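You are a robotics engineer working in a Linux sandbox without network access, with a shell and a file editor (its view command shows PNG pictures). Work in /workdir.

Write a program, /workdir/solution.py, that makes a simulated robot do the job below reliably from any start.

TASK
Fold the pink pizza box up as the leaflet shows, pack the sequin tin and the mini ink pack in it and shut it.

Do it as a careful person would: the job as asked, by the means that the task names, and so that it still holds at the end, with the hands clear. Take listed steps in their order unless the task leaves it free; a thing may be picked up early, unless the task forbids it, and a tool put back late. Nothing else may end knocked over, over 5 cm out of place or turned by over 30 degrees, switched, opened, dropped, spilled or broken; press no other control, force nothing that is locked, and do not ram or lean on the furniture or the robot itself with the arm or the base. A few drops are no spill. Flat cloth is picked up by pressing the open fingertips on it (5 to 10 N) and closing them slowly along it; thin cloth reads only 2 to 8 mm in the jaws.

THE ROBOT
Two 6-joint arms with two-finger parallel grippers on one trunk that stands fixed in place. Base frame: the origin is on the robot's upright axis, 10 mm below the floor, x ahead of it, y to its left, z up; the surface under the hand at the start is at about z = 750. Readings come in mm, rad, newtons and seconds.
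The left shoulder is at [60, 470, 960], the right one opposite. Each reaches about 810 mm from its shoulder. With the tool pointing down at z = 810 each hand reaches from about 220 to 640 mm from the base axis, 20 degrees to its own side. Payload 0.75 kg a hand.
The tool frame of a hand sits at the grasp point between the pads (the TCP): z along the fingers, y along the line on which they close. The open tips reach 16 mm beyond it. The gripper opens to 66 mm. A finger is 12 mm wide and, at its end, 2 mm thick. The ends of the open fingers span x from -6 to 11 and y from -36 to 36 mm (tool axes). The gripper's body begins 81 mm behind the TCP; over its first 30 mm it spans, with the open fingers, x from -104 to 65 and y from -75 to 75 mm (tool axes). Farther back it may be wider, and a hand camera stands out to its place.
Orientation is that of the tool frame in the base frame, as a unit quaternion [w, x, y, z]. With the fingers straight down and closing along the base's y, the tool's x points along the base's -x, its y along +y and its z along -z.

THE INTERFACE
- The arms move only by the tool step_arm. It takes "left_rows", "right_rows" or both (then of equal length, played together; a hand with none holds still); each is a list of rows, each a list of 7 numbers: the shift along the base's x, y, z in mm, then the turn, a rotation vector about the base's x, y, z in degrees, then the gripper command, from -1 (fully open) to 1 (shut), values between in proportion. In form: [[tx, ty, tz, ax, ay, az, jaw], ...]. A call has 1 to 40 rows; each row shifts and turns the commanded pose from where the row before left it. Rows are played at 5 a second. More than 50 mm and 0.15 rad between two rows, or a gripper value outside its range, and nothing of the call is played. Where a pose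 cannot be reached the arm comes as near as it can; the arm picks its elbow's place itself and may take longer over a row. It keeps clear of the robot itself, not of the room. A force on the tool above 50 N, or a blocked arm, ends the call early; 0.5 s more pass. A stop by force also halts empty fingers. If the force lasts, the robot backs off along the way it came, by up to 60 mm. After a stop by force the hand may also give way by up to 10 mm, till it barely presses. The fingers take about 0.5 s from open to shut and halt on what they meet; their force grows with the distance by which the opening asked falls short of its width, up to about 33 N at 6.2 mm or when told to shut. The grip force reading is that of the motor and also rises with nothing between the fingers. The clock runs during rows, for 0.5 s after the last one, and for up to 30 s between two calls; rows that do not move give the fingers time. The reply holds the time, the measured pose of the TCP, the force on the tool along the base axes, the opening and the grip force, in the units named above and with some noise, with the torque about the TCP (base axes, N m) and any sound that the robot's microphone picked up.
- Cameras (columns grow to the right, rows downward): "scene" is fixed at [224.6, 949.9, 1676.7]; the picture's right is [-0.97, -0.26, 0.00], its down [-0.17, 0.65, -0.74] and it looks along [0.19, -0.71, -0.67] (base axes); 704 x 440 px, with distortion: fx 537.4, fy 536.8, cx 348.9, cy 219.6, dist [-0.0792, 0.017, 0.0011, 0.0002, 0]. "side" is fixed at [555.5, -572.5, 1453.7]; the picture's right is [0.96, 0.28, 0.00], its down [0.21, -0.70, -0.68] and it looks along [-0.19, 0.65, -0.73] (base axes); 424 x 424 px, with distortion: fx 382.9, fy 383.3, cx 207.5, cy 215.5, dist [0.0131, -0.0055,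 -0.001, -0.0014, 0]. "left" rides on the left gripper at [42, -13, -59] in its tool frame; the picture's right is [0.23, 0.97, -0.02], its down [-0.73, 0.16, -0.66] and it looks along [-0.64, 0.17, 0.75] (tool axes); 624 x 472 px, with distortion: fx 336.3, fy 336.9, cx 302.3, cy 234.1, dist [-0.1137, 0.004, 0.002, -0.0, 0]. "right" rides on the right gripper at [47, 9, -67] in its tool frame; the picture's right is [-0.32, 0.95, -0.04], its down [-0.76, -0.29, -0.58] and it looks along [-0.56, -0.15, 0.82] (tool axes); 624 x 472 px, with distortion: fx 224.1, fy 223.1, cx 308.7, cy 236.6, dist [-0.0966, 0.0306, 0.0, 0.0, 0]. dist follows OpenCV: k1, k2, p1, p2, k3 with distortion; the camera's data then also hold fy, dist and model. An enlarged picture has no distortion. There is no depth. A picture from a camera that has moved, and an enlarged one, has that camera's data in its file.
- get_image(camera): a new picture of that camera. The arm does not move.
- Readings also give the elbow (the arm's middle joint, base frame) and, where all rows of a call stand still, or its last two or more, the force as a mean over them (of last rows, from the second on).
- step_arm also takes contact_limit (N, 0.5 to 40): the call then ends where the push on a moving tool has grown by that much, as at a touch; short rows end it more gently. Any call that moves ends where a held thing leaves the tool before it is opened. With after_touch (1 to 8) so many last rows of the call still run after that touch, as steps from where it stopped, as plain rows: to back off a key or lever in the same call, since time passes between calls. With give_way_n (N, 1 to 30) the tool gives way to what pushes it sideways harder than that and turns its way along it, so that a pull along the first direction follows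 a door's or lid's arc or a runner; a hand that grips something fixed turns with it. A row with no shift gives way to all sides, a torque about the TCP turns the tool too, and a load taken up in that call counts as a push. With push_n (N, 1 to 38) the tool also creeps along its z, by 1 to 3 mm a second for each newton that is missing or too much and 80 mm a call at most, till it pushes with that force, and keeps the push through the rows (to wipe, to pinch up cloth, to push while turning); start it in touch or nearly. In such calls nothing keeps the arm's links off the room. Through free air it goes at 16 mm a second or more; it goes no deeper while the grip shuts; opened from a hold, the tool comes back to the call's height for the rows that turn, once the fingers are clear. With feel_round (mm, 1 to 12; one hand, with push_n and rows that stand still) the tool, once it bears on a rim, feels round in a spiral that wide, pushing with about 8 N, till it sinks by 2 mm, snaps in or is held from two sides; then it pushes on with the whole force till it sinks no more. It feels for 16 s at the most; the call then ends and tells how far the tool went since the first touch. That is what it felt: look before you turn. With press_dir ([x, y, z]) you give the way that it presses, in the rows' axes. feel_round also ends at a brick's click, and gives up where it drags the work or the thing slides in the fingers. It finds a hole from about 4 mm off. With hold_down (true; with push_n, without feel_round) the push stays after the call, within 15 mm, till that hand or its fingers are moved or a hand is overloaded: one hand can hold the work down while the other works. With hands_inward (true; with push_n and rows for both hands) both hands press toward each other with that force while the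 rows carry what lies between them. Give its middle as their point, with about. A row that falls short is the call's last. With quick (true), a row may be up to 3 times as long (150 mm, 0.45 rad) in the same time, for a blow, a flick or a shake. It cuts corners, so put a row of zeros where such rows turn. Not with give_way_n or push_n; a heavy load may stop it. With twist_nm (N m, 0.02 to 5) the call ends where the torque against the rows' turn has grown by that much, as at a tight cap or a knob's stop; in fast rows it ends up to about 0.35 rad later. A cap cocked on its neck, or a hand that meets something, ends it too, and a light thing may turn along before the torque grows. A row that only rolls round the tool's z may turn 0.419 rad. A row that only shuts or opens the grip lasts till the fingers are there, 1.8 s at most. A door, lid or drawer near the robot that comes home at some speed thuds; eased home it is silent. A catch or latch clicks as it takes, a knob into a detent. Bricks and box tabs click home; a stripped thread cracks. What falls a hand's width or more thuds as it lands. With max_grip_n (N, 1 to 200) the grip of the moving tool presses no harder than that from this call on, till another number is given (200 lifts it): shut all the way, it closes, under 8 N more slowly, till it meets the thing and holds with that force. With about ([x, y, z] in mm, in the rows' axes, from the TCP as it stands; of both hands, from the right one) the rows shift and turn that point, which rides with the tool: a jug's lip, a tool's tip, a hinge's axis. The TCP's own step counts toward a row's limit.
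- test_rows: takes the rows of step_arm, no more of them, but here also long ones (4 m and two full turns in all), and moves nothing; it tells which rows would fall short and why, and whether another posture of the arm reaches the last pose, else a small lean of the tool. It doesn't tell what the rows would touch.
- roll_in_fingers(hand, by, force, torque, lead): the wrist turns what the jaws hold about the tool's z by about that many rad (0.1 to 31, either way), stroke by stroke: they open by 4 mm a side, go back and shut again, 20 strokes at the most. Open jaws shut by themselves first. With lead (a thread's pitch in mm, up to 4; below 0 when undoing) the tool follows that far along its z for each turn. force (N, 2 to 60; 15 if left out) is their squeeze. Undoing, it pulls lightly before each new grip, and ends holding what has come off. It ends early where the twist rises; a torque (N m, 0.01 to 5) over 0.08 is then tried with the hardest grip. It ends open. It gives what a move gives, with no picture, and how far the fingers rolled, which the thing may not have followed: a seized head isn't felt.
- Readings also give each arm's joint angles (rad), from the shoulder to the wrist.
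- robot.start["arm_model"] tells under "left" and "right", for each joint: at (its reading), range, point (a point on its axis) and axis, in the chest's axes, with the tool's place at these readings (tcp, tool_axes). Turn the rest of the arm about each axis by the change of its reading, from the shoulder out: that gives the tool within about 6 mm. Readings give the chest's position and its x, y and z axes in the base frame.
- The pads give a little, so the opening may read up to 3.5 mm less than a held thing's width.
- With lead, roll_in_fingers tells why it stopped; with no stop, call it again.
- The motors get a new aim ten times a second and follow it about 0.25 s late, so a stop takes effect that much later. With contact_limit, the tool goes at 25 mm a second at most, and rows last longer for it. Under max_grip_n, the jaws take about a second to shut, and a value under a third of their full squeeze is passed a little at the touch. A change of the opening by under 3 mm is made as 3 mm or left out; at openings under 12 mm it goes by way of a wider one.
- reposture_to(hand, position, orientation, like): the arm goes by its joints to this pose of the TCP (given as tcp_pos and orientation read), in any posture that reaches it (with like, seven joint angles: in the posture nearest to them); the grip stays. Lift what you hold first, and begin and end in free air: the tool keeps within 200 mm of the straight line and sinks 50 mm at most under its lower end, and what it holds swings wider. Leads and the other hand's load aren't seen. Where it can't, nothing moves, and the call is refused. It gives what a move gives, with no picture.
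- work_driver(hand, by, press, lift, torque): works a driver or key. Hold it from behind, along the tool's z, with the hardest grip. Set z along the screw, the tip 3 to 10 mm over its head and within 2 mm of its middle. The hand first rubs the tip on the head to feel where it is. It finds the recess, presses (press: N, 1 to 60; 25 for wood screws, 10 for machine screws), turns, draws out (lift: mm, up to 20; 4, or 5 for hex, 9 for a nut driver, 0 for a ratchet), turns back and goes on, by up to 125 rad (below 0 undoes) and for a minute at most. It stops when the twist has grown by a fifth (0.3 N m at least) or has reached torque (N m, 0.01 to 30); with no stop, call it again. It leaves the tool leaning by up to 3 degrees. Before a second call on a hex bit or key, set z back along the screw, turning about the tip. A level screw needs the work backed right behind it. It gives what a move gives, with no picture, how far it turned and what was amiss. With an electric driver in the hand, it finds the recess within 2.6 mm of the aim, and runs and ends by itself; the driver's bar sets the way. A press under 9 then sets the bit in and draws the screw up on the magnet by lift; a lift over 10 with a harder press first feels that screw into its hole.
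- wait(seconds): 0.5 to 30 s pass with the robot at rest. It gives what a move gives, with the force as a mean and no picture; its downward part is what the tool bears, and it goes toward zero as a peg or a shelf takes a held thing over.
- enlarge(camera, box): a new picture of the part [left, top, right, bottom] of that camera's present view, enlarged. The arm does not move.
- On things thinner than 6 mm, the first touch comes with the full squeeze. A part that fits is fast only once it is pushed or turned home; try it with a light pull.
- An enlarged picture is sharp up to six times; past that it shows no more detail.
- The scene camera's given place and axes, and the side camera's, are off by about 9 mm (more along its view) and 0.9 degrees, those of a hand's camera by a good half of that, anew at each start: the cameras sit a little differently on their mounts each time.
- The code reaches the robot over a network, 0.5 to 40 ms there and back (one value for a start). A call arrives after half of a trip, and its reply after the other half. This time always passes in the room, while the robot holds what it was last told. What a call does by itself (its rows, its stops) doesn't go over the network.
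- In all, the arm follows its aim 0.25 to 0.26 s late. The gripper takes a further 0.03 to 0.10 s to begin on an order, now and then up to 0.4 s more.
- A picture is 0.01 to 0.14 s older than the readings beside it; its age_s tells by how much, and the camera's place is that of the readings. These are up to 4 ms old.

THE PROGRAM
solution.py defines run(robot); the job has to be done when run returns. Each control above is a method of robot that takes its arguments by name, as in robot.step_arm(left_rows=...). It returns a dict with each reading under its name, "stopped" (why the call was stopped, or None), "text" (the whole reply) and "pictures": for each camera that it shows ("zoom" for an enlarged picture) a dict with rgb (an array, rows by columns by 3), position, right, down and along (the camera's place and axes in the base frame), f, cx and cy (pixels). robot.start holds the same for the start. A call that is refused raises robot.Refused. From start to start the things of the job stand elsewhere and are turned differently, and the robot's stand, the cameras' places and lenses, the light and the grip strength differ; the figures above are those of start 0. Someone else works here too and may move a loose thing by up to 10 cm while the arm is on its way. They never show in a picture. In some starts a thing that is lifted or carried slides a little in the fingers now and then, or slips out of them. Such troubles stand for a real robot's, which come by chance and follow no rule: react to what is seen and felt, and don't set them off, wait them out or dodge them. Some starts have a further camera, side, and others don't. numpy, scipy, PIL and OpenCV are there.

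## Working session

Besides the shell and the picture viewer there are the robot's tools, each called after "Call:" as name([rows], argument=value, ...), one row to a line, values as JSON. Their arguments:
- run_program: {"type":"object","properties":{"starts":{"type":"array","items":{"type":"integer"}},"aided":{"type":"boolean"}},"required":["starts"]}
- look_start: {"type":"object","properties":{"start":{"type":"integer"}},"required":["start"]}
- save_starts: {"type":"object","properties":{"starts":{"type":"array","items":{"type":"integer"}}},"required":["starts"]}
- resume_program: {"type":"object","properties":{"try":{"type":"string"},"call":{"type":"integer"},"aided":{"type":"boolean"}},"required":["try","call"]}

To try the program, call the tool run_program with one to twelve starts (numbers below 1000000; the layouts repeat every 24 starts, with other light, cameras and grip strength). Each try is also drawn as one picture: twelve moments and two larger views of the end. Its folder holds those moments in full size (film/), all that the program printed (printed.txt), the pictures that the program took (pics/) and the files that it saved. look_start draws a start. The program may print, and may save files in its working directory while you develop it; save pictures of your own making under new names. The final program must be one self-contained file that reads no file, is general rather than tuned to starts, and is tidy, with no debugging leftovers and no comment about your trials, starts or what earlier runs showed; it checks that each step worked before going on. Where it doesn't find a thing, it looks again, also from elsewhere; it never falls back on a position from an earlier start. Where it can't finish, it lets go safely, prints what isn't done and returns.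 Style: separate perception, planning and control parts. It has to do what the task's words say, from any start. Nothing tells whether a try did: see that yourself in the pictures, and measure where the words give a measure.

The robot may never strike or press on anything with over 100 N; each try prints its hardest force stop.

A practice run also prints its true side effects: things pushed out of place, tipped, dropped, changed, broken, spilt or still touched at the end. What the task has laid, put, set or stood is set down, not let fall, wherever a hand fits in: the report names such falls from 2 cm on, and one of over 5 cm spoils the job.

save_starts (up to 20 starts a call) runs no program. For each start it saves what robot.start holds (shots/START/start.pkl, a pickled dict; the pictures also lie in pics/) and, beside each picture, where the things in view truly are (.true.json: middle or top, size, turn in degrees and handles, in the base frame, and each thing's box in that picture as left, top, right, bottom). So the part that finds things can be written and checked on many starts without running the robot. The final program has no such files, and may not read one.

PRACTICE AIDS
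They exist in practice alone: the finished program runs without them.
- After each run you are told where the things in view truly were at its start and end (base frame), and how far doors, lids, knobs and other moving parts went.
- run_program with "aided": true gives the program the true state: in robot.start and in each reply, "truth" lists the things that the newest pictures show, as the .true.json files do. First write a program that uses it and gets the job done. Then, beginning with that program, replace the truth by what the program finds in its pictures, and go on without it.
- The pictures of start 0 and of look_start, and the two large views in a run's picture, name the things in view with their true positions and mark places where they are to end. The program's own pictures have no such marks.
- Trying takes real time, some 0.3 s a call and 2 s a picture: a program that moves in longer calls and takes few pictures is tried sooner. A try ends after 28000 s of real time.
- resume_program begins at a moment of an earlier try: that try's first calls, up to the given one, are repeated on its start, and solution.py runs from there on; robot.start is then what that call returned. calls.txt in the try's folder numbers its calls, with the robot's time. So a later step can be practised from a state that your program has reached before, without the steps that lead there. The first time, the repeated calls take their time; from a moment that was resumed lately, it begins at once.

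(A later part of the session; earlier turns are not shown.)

```bash
cd /workdir; cat src/e_job.py
```

```text
from d_planning import *
# ======================================================================================
# The job: look, plan, move, check
# ======================================================================================

SIDE_WALLS = ('right side', 'left side')
EARS = ('right front ear', 'left front ear', 'right back ear', 'left back ear')
FRONT = ('front wall', 'wall top', 'inner wall')
LATCHED = FRONT + SIDE_WALLS + EARS[:2]
CLAMPED = {**dict.fromkeys(LATCHED, 90), 'wall top': 55, 'inner wall': 125}
SPRUNG = {'front wall': 50, 'wall top': 40, 'inner wall': 68, **dict.fromkeys(SIDE_WALLS, 82)}
TUCKED = {'back wall': 87, 'lid': 79, 'lid flap': 95}
GOOD_FIT = 0.58
HOLD_SECONDS = 12
ITEM_GRIP = 8


class Job:
    def __init__(self, robot):
        self.rig = Rig(robot)
        self.eyes = Eyes(robot, self.rig)
        self.card = Springback()
        self.box = self.fit = self.space = None
        self.loose, self.expected, self.stances = set(), {}, {}

    # ---- Looking ----

    def go_look(self, hand, target, turned, height):
        T = viewpoint(self.rig.arms[hand], self.eyes.wide[hand].seat, target, turned, height)
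        self.rig.travel(hand, T, self.clear_height, OPEN)
        self.rig.pause(hand)

    def survey(self):
        """Finds the flat blank, calibrates arms and cameras on it, and maps the table."""
        rig, eyes = self.rig, self.eyes
        for hand in SHOULDER:
            rig.anchor(hand)
            self.withdraw(hand)
        for first_aim in SURVEY_AIMS:
            survey = Survey()
            for hand in SHOULDER:
                for *turned, height in SURVEY[hand]:
                    aim = apply(survey.blank.frame, 50 * Y)[:2] if survey.blank else first_aim
                    self.go_look(hand, np.r_[aim, TABLE_GUESS], attitude(*turned), height)
                    survey.add(eyes.view(hand))
                self.withdraw(hand)
            for camera in eyes.fixed if survey.blank else ():
                survey.add(eyes.close_up(camera, survey.blank.all_corners()))
            if survey.settle():
                break
        else:
            raise Trouble('the flat box was not found')
        eyes.calibration, eyes.pink_levels = survey.calibration, survey.pink_levels()
        rig.adopt(survey.calibration)
        self.box, self.space = survey.blank, Workspace(rig.arms, Table(survey))
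        self.find_items(ITEMS, self.space.table.board.top)
        self.withdraw(RIGHT)

    def find_items(self, items, near):
        """Looks for things with the right hand's camera, first near a point and then all round."""
        views = []
        for *turned, height, reach in ITEM_SEARCH:
            self.go_look(RIGHT, near, attitude(*turned), height)
            views.append(self.eyes.close_up(RIGHT, near[None], reach))
            if len(views) > 1:
                found = {item: item.find(views, self.eyes.calibration, self.space.table) for item in items}
                if all(found.values()):
                    return self.space.things.update(found)
                views.append(self.eyes.view('scene'))
        raise Trouble(' and '.join(f'the {item.name}' for item in items if not found[item]) + ' could not be found')

    def look(self):
        """Sees where the box is and how it is folded, from elsewhere too if it shows badly."""
        expected, self.expected, best, before = self.expected, {}, (self.box, 0), self.box
        self.loose |= {*expected} & {*HINGES}
        for *turned, height in BOX_SEARCH:
            self.box = best[0].but({key: expected[key] for key in expected if key not in HINGES and not best[1]})
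            corners = self.box.all_corners()
            self.go_look(LEFT, (corners.min(0) + corners.max(0)) / 2, attitude(*turned), height)
            seen = self.eyes.tracker((LEFT, RIGHT, 'scene'), corners, height / 5).track(best[0], expected, self.loose)
            best = max(best, seen, key=lambda guess: guess[1])
            if best[1] > GOOD_FIT:
                break
        self.box, self.fit = best
        self.space.move_packed(self.box.frame @ inv(before.frame))
        if self.fit < 0.3:
            raise Trouble('the box could not be made out')

    def sight(self, hand):
        """Checks that the box is still in place, and gives the motion to where this hand's camera sees it."""
        self.rig.pause(hand)
        tracker = self.eyes.tracker((hand, 'scene'), self.box.all_corners(), 90)
        seen = tracker.relocate(self.box)
        if np.abs(seen.corners('base') - self.box.corners('base')).max() > 16:
            raise Trouble('the box has been moved')
        del tracker.sights[1:]
        return tracker.refine(seen, {'x': 1, 'y': 1, 'yaw': 0.3}, (4, 2)).frame @ inv(self.box.frame)

    def flap_is_inside(self):
        """With the lid nearly shut: tells whether its flap hangs behind the front wall or stands out over it."""
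        self.rig.pause(RIGHT)
        tucked = self.box.but(TUCKED)
        tracker = self.eyes.tracker((RIGHT, 'scene'), tucked.all_corners(), 60)
        seen = tracker.likeliest([tucked, tucked.but({'lid flap': 52}), tucked.but({'lid flap': 64})], TUCKED)
        print(TAP.n, 'flap', f0([seen[k] for k in TUCKED]), f0([tracker.evidence(seen.but({'lid flap': a})) for a in (55, 65, 93)]))
        return seen['lid flap'] > 80

    # ---- Moving ----

    @property
    def clear_height(self):
        return max(self.box.top, self.box['z'] + 40) + 25 if self.box else TABLE_GUESS + 80

    def make_room(self, steps_for):
        """Moves the box, if need be, to where these steps can be done; gives the steps for it there."""
        for enough in (5, 2, -1, -4):
            move = self.space.plan_room(self.box, steps_for(self.box), enough)
            if not move:
                break
            goal, plan = move
            if self.space.under_board(self.box):
                self.rig.move(RIGHT, *self.begin(board_step(self.space.table.board))[0])
            else:
                self.withdraw(RIGHT)
            self.rig.move(LEFT, *self.begin((LEFT, [plan]))[0])
            self.withdraw(RIGHT)
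            start, self.expected = self.box, {key: goal[key] for key in ('x', 'y', 'yaw')}
            self.look()
            gone, meant = (np.linalg.norm(difference(start.frame, end.frame)[0]) for end in (self.box, goal))
            self.space.slippery |= gone < 0.3 * (meant - 8)
        return steps_for(self.box)

    def choose(self, step):
        plan, margin = self.space.choose(*step)
        if margin < -12:
            raise Trouble(f'the {step[0]} hand has no room for its work')
        return plan

    def begin(self, step):
        """Goes to the start of a step, aims by sight from there, and gives the plan's other parts."""
        hand, plan = step[0], self.choose(step)
        self.rig.hover(hand, plan[0][0].T, self.clear_height, plan[0][0].jaw)
        (start,), *parts = displaced(plan, self.sight(hand))
        self.rig.descend(hand, start.T)
        self.rig.trim(hand)
        return parts

    def withdraw(self, hand):
        if np.linalg.norm(difference(self.rig.target(hand), PARKED[hand])[0]) > 1:
            self.rig.travel(hand, PARKED[hand], self.clear_height, OPEN)

    def recover(self):
        """After a stop: lets go and gets the hands clear."""
        for hand in SHOULDER:
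            if self.rig.where(hand)[2, 3] < self.clear_height + 80:
                self.rig.let_go(hand)
            self.rig.anchor(hand)
        with suppress(Trouble):
            self.withdraw(RIGHT)

    def until(self, done, action, failure, tries=4):
        """Acts and looks until the pictures show that it has worked. Both are told the number of the attempt."""
        for attempt in range(tries):
            if done(attempt):
                return
            try:
                action(attempt)
            except Trouble as trouble:
                print('Trying again:', trouble)
                self.recover()
            self.look()
        if not done(tries):
            raise Trouble(failure)

    def crease(self, step, name, rest):
        """Takes hold, bends, keeps the bend till the card has set, and lets go."""
        hand, (*bend, back) = step[0], self.begin(step)
        self.expected[name] = rest
        self.rig.move(hand, *chain(*bend))
        self.rig.wait(HOLD_SECONDS)
        show(self.rig, hand, 'crease ' + name)
        self.rig.move(hand, *back)

    def pry(self, name):
        """Lifts a flap off the table.

        For a next attempt, the stance is changed so that both fingertips will bear, the inner one at the crease.
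        """
        rig, outward = self.rig, self.box.hinge(name)[:3, 0]
        tilt, foot = self.stances.get(name, PRYING_STANCE)
        touch, *parts = self.begin(prying_step(self.box, name, (tilt, foot)))
        self.expected[name] = self.box[name]
        rig.move(LEFT, *touch)
        miss = rig.miss(LEFT) * [1, 1, 0]
        pinch, lift, leave, away = displaced(parts, shift(*miss), -miss @ outward)
        rig.move(LEFT, *pinch)
        show(rig, LEFT, 'pinch %.1f,%.1f' % (tilt, foot), self.box.hinge(name))
        held_back = rig.miss(LEFT) @ outward if rig.squeeze(LEFT) < 3 else 0
        beyond_crease = Straddle(self.box, name, 1).length * cos(self.box[name]) - rig.width(LEFT)
        if rig.squeeze(LEFT) > 3:
            foot = np.clip(foot - 0.7 * (beyond_crease - 0.5), -5, 3)
        self.stances[name] = np.clip(tilt + (0.7 if held_back > 2.8 else -0.3), -3.3, -1), foot
        if held_back < 4:
            rig.move(LEFT, *lift)
            show(rig, LEFT, 'peak', self.box.hinge(name))
            if rig.squeeze(LEFT) > 1:
                self.expected[name] = self.card.rest(42)
                rig.wait(HOLD_SECONDS)
            rig.move(LEFT, *leave)
        rig.move(LEFT, *away)

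    # ---- The leaflet's steps ----

    def fold_side_walls(self):
        def merit(name):
            return self.space.rate_places(self.box, side_wall_steps(self.box, name, self.card))[2].max()

        for name in sorted(SIDE_WALLS, key=merit, reverse=True):
            self.fold_side_wall(name)

    def fold_side_wall(self, name):
        peaks = []

        def fold(_):
            angle = self.box[name]
            if peaks:
                self.card.learn(peaks[-1], angle)
            step = self.make_room(lambda box: side_wall_steps(box, name, self.card))[0]
            if self.box[name] < LEAST_FOR_FORK:
                return self.pry(name)
            peak = wall_peak(self.box[name], self.card)
            self.crease(step, name, self.card.rest(peak))
            peaks.append(peak)

        self.until(lambda _: peaks and self.box[name] > 87 - 5 * len(peaks) > 55, fold,
                   f'the {name} does not stay up', 18)
        self.card.learn(peaks[-1], self.box[name])

    def fold_ears(self):
        self.make_room(lambda box: [holding_step(box)] + [ear_step(box, name, 147, 88) for name in EARS])
        for name in EARS:
            self.fold_ear(name)
        self.withdraw(RIGHT)

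    def fold_ear(self, name):
        peaks = []

        def fold(attempt):
            peak = min(self.card.peak(88), 150 + 3 * attempt)
            if self.box[name] > 88:
                peak = 2 * 88 - peak
            hold, ear = self.make_room(lambda box: [holding_step(box), ear_step(box, name, peak, 88)])
            if self.rig.target(RIGHT)[2, 3] > self.box['z'] + 20:
                self.rig.move(RIGHT, *self.begin(hold)[0])
            self.crease(ear, name, 88)
            peaks.append(peak)

        def done(attempt):
            if peaks:
                self.card.learn(peaks.pop(), self.box[name])
            return abs(self.box[name] - 89) < 4 + 3 * attempt

        self.until(done, fold, f'the {name} does not stay folded')

    def raise_front_wall(self):
        def lift(_):
            if sum(self.box[name] for name in FRONT) < LEAST_FOR_FORK:
                self.make_room(lambda box: [prying_step(box, 'inner wall')])
                return self.pry('inner wall')
            hold, draw_up = self.make_room(raising_steps)
            self.rig.move(LEFT, *self.begin(hold)[0])
            self.crease(draw_up, 'front wall', self.card.rest(63))
            self.expected['inner wall'] = 7
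            self.withdraw(RIGHT)

        self.until(lambda _: self.box['front wall'] > 22, lift, 'the front wall does not come up', 18)

    def roll_inner_wall(self):
        rig, clicks = self.rig, self.rig.clicks

        def roll(_):
            steadying, rolling, _ = self.make_room(rolling_steps)
            hold, off = self.begin(steadying)
            rig.move(LEFT, *hold)
            self.box = self.box.but({'right side': 90})
            before, (sweep, over, clamp, leave) = self.box, self.begin(rolling)
            self.loose |= {*FRONT}
            self.expected = {'front wall': 50, 'inner wall': 65, 'right side': 82}
            rig.move(RIGHT, *sweep)
            show(rig, RIGHT, 'swept')
            rig.follow({RIGHT: over})
            rig.relax(RIGHT)
            show(rig, RIGHT, 'rolled')
            rig.move(RIGHT, *clamp)
            rig.move(LEFT, *off)
            show(rig, RIGHT, 'clamped')
            try:
                if 3 < rig.width(RIGHT) < 10 and rig.miss(RIGHT)[2] < 10:
                    self.latch(difference(plan_rolling(self.box, 0)[-2][-1].T, rig.where(RIGHT))[0])
            finally:
                self.box = self.box.but({name: 90 if rig.clicks > clicks else before[name] for name in LATCHED})
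                self.expected = {'front wall': 90} if rig.clicks > clicks else self.expected
            rig.move(RIGHT, *leave)
            self.withdraw(RIGHT)

        self.until(lambda _: rig.clicks > clicks and abs(self.box['front wall'] - 90) < 8, roll,
                   'the inner wall does not click into its slots')
        self.note_latched()

    def note_latched(self):
        self.box = self.box.but(dict.fromkeys(LATCHED, 90))
        self.loose -= {*LATCHED}

    def latch(self, drift):
        """Presses the clamped wall down till both of its tabs have clicked."""
        rig, clicks = self.rig, self.rig.clicks
        self.box = self.box.but({'x': self.box['x'] + drift[0], 'y': self.box['y'] + drift[1], **CLAMPED})
        (ready,), near, _, leave = plan_latching(self.box)
        rig.travel(LEFT, ready.T, self.clear_height, SHUT)
        for aside in (0, 0, 3, -3, 1.5):
            if rig.clicks >= clicks + 2:
                break
            rig.move(LEFT, *near)
            press = displaced(plan_latching(self.box, aside), self.sight(LEFT))[2]
            rig.trim(LEFT)
            try:
                for way in press:
                    if rig.clicks < clicks + 2 and rig.where(LEFT)[2, 3] > way.T[2, 3] - 12:
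                        rig.move(LEFT, way, way)
                        show(rig, LEFT, 'press %d' % way.push)
            except Trouble:
                rig.anchor(LEFT)
        rig.move(LEFT, *leave)

    def fold_back_wall(self):
        def fold(_):
            self.crease(self.make_room(lambda box: [tipping_step(box)])[0], 'back wall', self.card.rest(70))

        self.until(lambda _: self.box['back wall'] > 22, fold, 'the back wall does not stay up')
        self.loose |= {'lid', 'lid flap'}
        if self.fit < GOOD_FIT:
            self.check_front_wall()

    def check_front_wall(self):
        """Looks whether the inner wall has sprung out of its slots, and if so rolls it in again."""
        self.box = self.box.but(SPRUNG)
        self.loose |= {*LATCHED}
        self.look()
        if self.box['front wall'] < 70:
            self.roll_inner_wall()
        self.note_latched()

    def fold_lid(self):
        for side in ('right', 'left'):
            self.fold_wing(side)

        def fold_flap(_):
            self.crease(self.make_room(lambda box: [flap_step(box, 94, 53)])[0], 'lid flap', 53)

        self.until(lambda _: self.box['lid flap'] > 38, fold_flap, 'the lid flap does not stay folded')

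    def fold_wing(self, side):
        name = side + ' lid wing'

        def fold(attempt):
            peak = min(self.card.peak(96), 157) + 3 * attempt
            pinning, folding = self.make_room(lambda box: [pinning_step(box), wing_step(box, side, peak, 90)])
            pin, unpin = self.begin(pinning)
            self.rig.move(RIGHT, *pin)
            self.crease(folding, name, 92)
            self.rig.move(RIGHT, *unpin)
            self.withdraw(RIGHT)

        self.until(lambda attempt: self.box[name] > 91 - 1.5 * attempt, fold, f'the {name} does not stay folded')

    def pack(self, item):
        rig, things = self.rig, self.space.things

        def put_in(_):
            self.bring_within_reach()
            self.withdraw(LEFT)
            self.look_closely(item)
            (ready, down, carry, over), (_, set_down, leave) = self.space.plan_packing(item, self.box)
            rig.travel(RIGHT, ready[0].T, 0, ready[0].jaw)
            rig.move(RIGHT, *down)
            rig.grip(RIGHT, SHUT, max_grip_n=ITEM_GRIP)
            try:
                for ways in (carry[:1], carry[1:], over, set_down):
                    show(rig, RIGHT, 'carry')
                    if not self.holds(item):
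                        raise Trouble(f'the {item.name} is not in the fingers')
                    if ways is over or ways is set_down:
                        self.sight(RIGHT)
                    rig.move(RIGHT, *ways, carrying=ways is not set_down)
            except Trouble:
                if self.holds(item):
                    rig.travel(RIGHT, down[0].T, over[0].T[2, 3], SHUT)
                raise
            show(rig, RIGHT, 'set')
            rig.grip(RIGHT, leave[0].jaw, max_grip_n=200)
            rig.move(RIGHT, *leave)
            things[item] = Block(self.box.frame @ shift(SLOTS[item], 0, 18), things[item].size)

        def done(_):
            self.find_items([item], things[item].top)
            return lies_in(things[item], self.box)

        self.until(done, put_in, f'the {item.name} is not in the box', 5)
        self.space.packed.append(item)

    def bring_within_reach(self):
        """Moves the box to where it can be packed and, if that can be had, shut as well."""
        for count, closing in ((6, True), (4, True), (3, False), (1, False)):
            self.make_room(lambda box: [setting_step(box, TIN.shape.size, SLOTS[TIN], SETTING_LEANS[:count])]
                           + closing_steps(box) * closing)
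            if self.space.can_pack(self.box):
                return

    def look_closely(self, item):
        """Finds a thing anew from just above it, in the posture in which it will be taken."""
        (ready,), *_ = self.space.plan_packing(item, self.box)[0]
        self.rig.travel(RIGHT, ready.T, self.clear_height, OPEN)
        self.rig.pause(RIGHT)
        self.rig.trim(RIGHT)
        view = self.eyes.close_up(RIGHT, self.space.things[item].top[None], 70)
        seen = item.find_again(view, self.eyes.calibration.camera(view), self.space.things[item])
        print('   seen', f1(item.last), seen and seen.top - self.space.things[item].top)
        if not seen:
            raise Trouble(f'the {item.name} has been moved')
        self.space.things[item] = seen

    def holds(self, item):
        return -10 < self.rig.width(RIGHT) - self.space.things[item].size[1] < 7

    def shut(self):
        rig = self.rig

        def close(attempt):
            tucking, closing = self.make_room(closing_steps)
            pin, unpin, ready, *tuck = self.begin(tucking)
            rig.move(RIGHT, *pin)
            over, down, home, leave = self.begin(closing)
            self.expected = {'back wall': 70, 'lid': 42, 'lid flap': 60}
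            rig.move(LEFT, *over[:-2])
            rig.follow({LEFT: over[-2:]})
            show(rig, LEFT, 'over')
            rig.move(RIGHT, *unpin, *ready)
            self.tuck_flap(down, *tuck)
            self.expected = {'back wall': 89, 'lid': 91, 'lid flap': 88}
            rig.move(LEFT, *home)
            rig.wait(30 if attempt else HOLD_SECONDS)
            show(rig, LEFT, 'home')
            rig.move(LEFT, *leave)
            self.withdraw(RIGHT)

        self.until(lambda _: self.box['back wall'] + self.box['lid'] > 172, close, 'the lid does not stay shut')

    def tuck_flap(self, lower, push, guide, back):
        """Lowers the lid while its flap is held in. If the flap lands on the front wall, it is nudged off it."""
        rig = self.rig
        rig.follow({LEFT: lower[:1] * len(push) + lower + lower[-1:], RIGHT: push + guide + guide[-1:]}, 9)
        for nudge in range(2, 15, 2):
            show(rig, LEFT, 'down'); show(rig, RIGHT, ' right')
            if rig.miss(LEFT)[2] < 3:
                break
            further_in = Way(shift(*nudge * self.box.frame[:3, 1]) @ guide[-1].T)
            rig.follow({LEFT: lower[-1:] * 2, RIGHT: repeat(further_in)}, 9)
        else:
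            raise Trouble('the lid does not go down')
        rig.relax(LEFT, RIGHT)
        rig.move(RIGHT, *back)
        if not self.flap_is_inside():
            raise Trouble('the flap has missed the box')


def run(robot):
    job = Job(robot)
    stages = [('find the box and the things', job.survey),
              ('fold the side walls up', job.fold_side_walls),
              ('fold the ears in', job.fold_ears),
              ('raise the front wall', job.raise_front_wall),
              ('roll the inner wall into its slots', job.roll_inner_wall),
              ('fold the back wall', job.fold_back_wall),
              ('fold the wings and the flap of the lid', job.fold_lid),
              ('pack the sequin tin', lambda: job.pack(TIN)),
              ('pack the mini ink pack', lambda: job.pack(INK_PACK)),
              ('shut the box', job.shut)]
    for number, (_, stage) in enumerate(stages):
        try:
            stage()
        except Exception as trouble:
            print(f'Stopped: {trouble}. Not done: ' + '; '.join(name for name, _ in stages[number:]) + '.')
            with suppress(Trouble, robot.Refused):
                job.recover()
            return
    print('The box is folded, packed and shut.')
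```

```bash
cd /workdir; cat runs/070_start107/dev.txt; cat dev/hooks.py
```

```text
72  item ST [0.83, 0.85, 0.75, 0.85] err 2.7 1.9 0.8 w-1.0 in box 31 -344 25
72  item MIP [0.83, 0.64, 0.78, 0.81] err 2.9 1.7 1.4 w0.2 in box 139 -338 25
[73 survey done]
  move to 314 220 -20
85  look q0.90 1s B 340 174 -21  | err  
  move to 314 220 -20
97  look q0.88 1s B 336 181 -21  | err  
  move to 302 200 -21
109  look q0.85 1s B 294 201 -22  | err  
116 pinch -2.4,-1.0 e 4 0 -1 F18 w51.4/5 B 294 201 -22 
117 peak e -2 1 -4 F19 w46.6/0 B 292 202 -21 
125  look q0.85 1s B 292 202 -21  | err  
132 pinch -2.7,-1.1 e 4 -1 -1 F19 w49.2/2 B 292 202 -21 
133 peak e -0 4 -4 F18 w45.5/0 B 291 202 -21 
141  look q0.84 1s B 291 202 -21  | err  
148 pinch -2.0,-1.1 e 2 0 -1 F19 w51.4/9 B 292 202 -21 
149 peak e -2 2 -5 F22 w44.8/0 B 290 202 -21 RS3
157  look q0.84 1s B 290 202 -21  | err  
164 pinch -2.3,-1.1 e 3 1 -1 F21 w51.1/7 B 290 202 -21 
165 peak e 1 2 -2 F20 w49.2/2 B 286 204 -20 RS44
174  look q0.83 1s B 285 204 -20 RS22 | err  
181 crease right side e 3 -2 4 F6 w1.1/23 B 289 202 -20 RS100
188  look q0.68 2s B 289 202 -20 RS58 | err  
195 crease right side e 2 -0 1 F5 w1.1/23 B 291 200 -20 t1 RS136
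202  look q0.79 1s B 292 204 -21 RS81 | err  
  move to 434 200 12
214  look q0.90 1s B 433 204 12  | err  
221 pinch -2.4,-1.0 e 2 -1 -1 F30 w49.2/2 B 433 204 12 
222 peak e 1 0 -5 F25 w44.8/0 B 433 204 12 
230  look q0.90 2s B 434 205 12  | err  
237 pinch -2.7,-1.0 e 6 0 -0 F24 w48.5/0 B 432 201 10 
244  look q0.91 2s B 433 203 10  | err  
251 pinch -2.0,-1.0 e 3 -1 -1 F23 w46.6/0 B 433 203 10 
252 peak e 2 -0 -5 F24 w43.7/0 B 433 203 10 
260  look q0.91 2s B 434 203 10  | err  
267 pinch -2.3,-1.0 e 3 -2 -1 F25 w46.6/0 B 434 203 10 
268 peak e 2 -1 -6 F24 w43.7/0 B 434 203 10 
276  look q0.91 1s B 435 203 10  | err  
283 pinch -1.6,-1.0 e 2 -1 -1 F27 w51.1/7 B 435 203 10 
284 peak e 0 0 -5 F24 w44.8/0 B 435 203 10 
292  look q0.92 1s B 435 203 10  | err  
299 pinch -1.9,-1.3 e 4 -2 -1 F27 w48.5/3 B 433 202 9 
300 peak e 2 -0 -6 F23 w44.0/0 B 433 202 9 
308  look q0.92 1s B 436 203 10  | err  
315 pinch -2.2,-3.4 e 2 -0 -1 F27 w51.1/4 B 436 203 10 
316 peak e 1 -0 -6 F25 w46.2/0 B 436 203 10 LS7
324  look q0.91 2s B 436 203 10  | err  
331 pinch -2.5,-3.7 e 4 -0 -1 F27 w49.6/0 B 436 203 10 t2 LS2
338  look q0.92 1s B 435 203 10 LS6 | err  
345 pinch -1.8,-3.7 e 2 -1 -1 F27 w50.0/5 B 434 203 10 t1 LS3
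346 peak e 2 -0 -4 F30 w49.6/9 B 434 203 10 LS44
FAULT 348 stopped in row 3 (left hand): the held thing left the tool; the commanded pose is now the 
358  look q0.90 1s B 439 203 10 LS22 | err  
365 crease left side e 3 -1 -0 F11 w3.0/6 B 447 206 11 LS91
372  look q0.83 2s B 440 207 11 LS52 | err  
379 crease left side e 2 1 -1 F15 w1.1/23 B 443 209 12 t1 LS135
386  look q0.87 2s B 438 209 12 LS76 | err  
393 crease left side e 3 2 0 F15 w1.1/23 B 440 210 13 LS136
400  look q0.89 1s B 438 210 13 LS78 | err  
[400 fold_side_walls done]
  move to 422 240 -4
412  look q0.89 1s B 421 241 -4  | err  
426 crease right front ear e 0 0 -0 F12 w1.1/23 B 421 241 -4 RFE150
433  look q0.86 2s B 421 241 -4 RFE89 | err  
441 crease left front ear e 1 1 -1 F11 w1.1/23 B 421 241 -4 LS84 LFE147
448  look q0.79 2s B 421 241 -4 LS81 LFE88 | err  
456 crease right back ear e 0 2 -0 F11 w1.1/23 B 421 241 -4 RS84 RBE146
463  look q0.77 2s B 421 241 -4 RBE87 | err  
471 crease left back ear e -0 -2 2 F12 w1.1/23 B 420 241 -4 LBE147
478  look q0.75 2s B 420 241 -4 LBE88 | err x+2 
[480 fold_ears done]
487 pinch -2.4,-1.0 e 3 1 -1 F23 w47.7/6 B 420 241 -4 
488 peak e -0 -1 -4 F20 w42.9/0 B 420 241 -4 IW3 LFE100
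496  look q0.79 2s B 420 241 -4 LS76 LFE88 | err  
503 pinch -2.7,-2.2 e 2 0 -0 F24 w47.7/4 B 420 241 -4 
504 peak e -4 1 -3 F26 w42.5/0 B 419 244 -4 IW10 LS80 LFE92 RS81
512  look q0.78 2s B 419 244 -4 LFE86 | err  
519 pinch -3.0,-3.2 e 5 -1 -1 F23 w48.5/2 B 419 242 -4 WT-4 IW7
526  look q0.77 2s B 418 248 -5  | err  
533 pinch -2.3,-3.2 e 1 0 -1 F23 w50.7/5 B 418 248 -5 WT-0
534 peak e 1 1 -3 F21 w49.6/2 B 418 248 -5 WT8 IW45
543  look q0.75 2s B 418 250 -5 WT0 IW25 RS78 | err IW+5 
556 crease front wall e -2 0 1 F23 w1.1/23 B 418 250 -5 FW61 WT-4 IW-3
564  look q0.76 5s B 417 250 -5 FW33 WT1 IW11 | err  
[564 raise_front_wall done]
  move to 374 140 12
576  look q0.78 1s B 371 142 12  | err  
588 swept e 1 0 0 F14 w31.8/0 B 374 140 11 FW81 WT4 IW17 RS90
609 rolled e 2 7 24 F23 w33.3/11 B 375 138 12 FW91 WT7 IW116 LS85 LFE91 RFE101
611 clamped e 2 7 25 F9 w20.0/20 B 375 138 12 WT16 IW124 RFE95
620  look q0.76 7s B 373 125 13 FW52 WT6 IW73 LS81 LFE88 RS82 RFE89 RBE80 | err LFE+5 
632 swept e -1 -4 -6 F6 w41.8/1 B 377 124 12 FW84 WT9 IW76 RS91
650 rolled e -1 1 0 F6 w25.2/1 B 377 124 12 FW90 WT25 IW130 LS87
652 clamped e -1 -1 -1 F10 w5.9/7 B 377 124 13 WT55 IW125
659 press 0 e -2 1 -2 F3 w0.0/18 B 377 124 13 
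660 press 10 e -2 1 -2 F16 w0.0/19 B 377 124 13 
661 press 20 e -2 1 -3 F24 w0.0/18 B 376 123 13 WT70 IW110
662 press 25 e -3 1 -4 F30 w0.0/18 B 376 123 13 WT80 IW100
663 heard click, click
663 press 30 e -3 2 -6 F44 w0.0/18 B 376 123 13 WT92 IW88
672  look q0.78 2s B 376 124 13  | err  
[672 roll_inner_wall done]
679 crease back wall e 2 -1 2 F12 w6.3/13 B 361 191 12 t86 WT58 IW122 BW86 L5 RBE89
686  look q0.62 2s B 377 116 13 FW84 WT51 IW71 BW36 RS88 RBE86 | err FW+6 WT+39 IW+19 L-5 BAD
[686 fold_back_wall done]
700 crease right lid wing e 1 1 1 F5 w0.0/18 B 387 70 10 t85 FW89 WT78 IW91 BW40
LOOKFAIL the box could not be made out
720  look q0.12 19s B 387 72 10 t84 FW84 WT55 IW70 BW50 | err x+42 y-28 yaw-3 FW+6 WT+35 IW+20 BW+51 L+63 LBE+11 RBE+6 RLW+47 BAD
  move to 470 20 12
FAULT 725 stopped in row 4 (left hand): the force on the tool passed its limit at 64 N (the readings
Trying again: stopped in row 4 (left hand): the force on the tool passed its limit at 64 N (the readings are from after the stop); the commanded pose is now the measured one
LOOKFAIL the box could not be made out
747  look q0.15 17s B 401 -84 -7 t160 FW52 WT46 IW60 BW42 LS80 RS80 RFE86 RBE89 | err x+8 y-11 yaw-23 FW+38 WT+44 IW+30 BW+57 L+73 LF+26 LS+10 LFE+4 RS+10 RFE+4 RBE+14 RLW+11 BAD
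  move to 482 40 -28
LOOKFAIL the box could not be made out
769  look q0.16 15s B 413 -97 -8 t172 FW56 WT56 IW50 BW25 L2 LS83 RS84 | err x+29 y-57 yaw-88 FW+34 WT+34 IW+40 BW+65 L+83 LF+27 LS+7 LBE-6 RS+6 RFE+4 RBE+14 RLW+11 BAD
  margins -53 29 -99
Trying again: the left hand has no room for its work
LOOKFAIL the box could not be made out
796  look q0.16 11s B 413 -101 -7 t178 FW59 IW66 BW16 LS87 RS86 RFE90 | err x+22 y-46 yaw-89 FW+31 WT+34 IW+24 BW+77 L+80 LF+27 RBE+15 BAD
  margins -50 24 -99
Trying again: the left hand has no room for its work
LOOKFAIL the box could not be made out
823  look q0.22 10s B 413 -101 -7 t177 WT45 | err x+16 y-53 yaw-91 FW+32 WT+45 IW+22 BW+77 L+84 LF+9 LBE-4 RBE+15 RLW-9 BAD
FAILED fold_lid the right lid wing does not stay folded

# ---------------- dev hooks (never part of the final program)
import pickle, glob, time, sys, traceback, builtins
np.set_printoptions(precision=1, suppress=True, linewidth=220)
RESUME = None; STOP = 99; FIX = False; LOUD = False
def print(*a):
    with open('dev.txt', 'a') as f: builtins.print(*a, file=f)
    if LOUD: builtins.print(*a)
def f0(a): return ' '.join('%.0f' % x for x in np.ravel(a))
def f1(a): return ' '.join('%.1f' % x for x in np.ravel(a))
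def ab(n): return ''.join(w[0] for w in n.split()).upper()
class Tap:
    def __init__(s, robot):
        s._r = robot; s.start = robot.start; s.Refused = robot.Refused; s.log = [('start', {}, robot.start)]; s.n0 = 0; s.T = {}; s.upd(robot.start); s.notes = []
    def upd(s, r):
        for t in r.get('truth', []): s.T[t['name'].replace('pink pizza box ', '')] = t
    @property
    def n(s): return s.n0 + len(s.log) - 1
    def __getattr__(s, n):
        def f(**k):
            r = getattr(s._r, n)(**k); s.log.append((n, k, r)); s.upd(r)
            for key in r:
                if not key.startswith(('left_', 'right_', 'chest', 'time', 'text', 'stopped', 'truth', 'pictures', 'taken', 'stops')) and 'allow a turn' not in key and n != 'enlarge': print(s.n, key, r[key])
            return r
        return f
TAP = None
def true_box(z):
    b = TAP.T['pink pizza box']
    return Box({'x': b['centre'][0], 'y': b['centre'][1], 'z': z, 'yaw': b['yaw'], **{n: TAP.T[n]['now'] for n in HINGES if n in TAP.T}})
LAST = {}
def truth_line():
    if 'pink pizza box' not in TAP.T: return ''
    b = TAP.T['pink pizza box']; new = {n: TAP.T[n]['now'] for n in HINGES if n in TAP.T and abs(TAP.T[n]['now'] - LAST.get(n, 0)) > 2.5}; LAST.update(new)
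    return 'B ' + f0([*b['centre'][:2], b['yaw']]) + (' t%d' % b['tilt'] if b['tilt'] else '') + ' ' + ' '.join(f"{ab(n)}{a:.0f}" for n, a in new.items())
def show(rig, h, tag='', B=np.eye(4)):
    M, C = rig.where(h), rig.target(h)
    print(TAP.n, tag, 'e', f0(B[:3, :3].T @ (M[:3, 3] - C[:3, 3])), 'F%.0f' % np.linalg.norm(rig.reply[h + '_force']), 'w%.1f/%.0f' % (rig.width(h), rig.squeeze(h)), truth_line())
class _P(pickle.Pickler):
    def persistent_id(s, o):
        for n in ('TAP', 'TIN', 'INK_PACK'):
            if o is globals()[n]: return n
        if isinstance(o, type) and globals().get(o.__name__) is o and o.__module__ == __name__: return o.__name__
class _U(pickle.Unpickler):
    def persistent_load(s, p): return globals()[p]
def save(state, tag=''):
    for v in state[0].eyes.wide.values(): v.logs = v.pink = v.light = v.robot = v.rgb = None
    with open(f'state{TAP.n}.pkl', 'wb') as f: _P(f).dump((state, TAP.T))
    print('[%d %s]' % (TAP.n, tag))
def load():
    global RESUME
    if isinstance(RESUME, list): RESUME = min(RESUME, key=lambda r: abs(TAP.start['time'] - float([l for l in open(f'/workdir/runs/{r[0]}/calls.txt') if l.startswith(f'{r[1]} ')][0].split()[1])))
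    state, T = _U(open(glob.glob(f'/workdir/runs/{RESUME[0]}/state{RESUME[1]}.pkl')[0], 'rb')).load()
    TAP.n0 = RESUME[1]; TAP.T = {**T, **TAP.T}
    return state
def run(robot):
    global TAP
    TAP = Tap(robot)
    try: main(TAP)
    except Exception: print(traceback.format_exc()); builtins.print(traceback.format_exc()[-200:])
    finally: pickle.dump(TAP.log, open('log.pkl', 'wb')); _P(open('notes.pkl', 'wb')).dump(TAP.notes)
```

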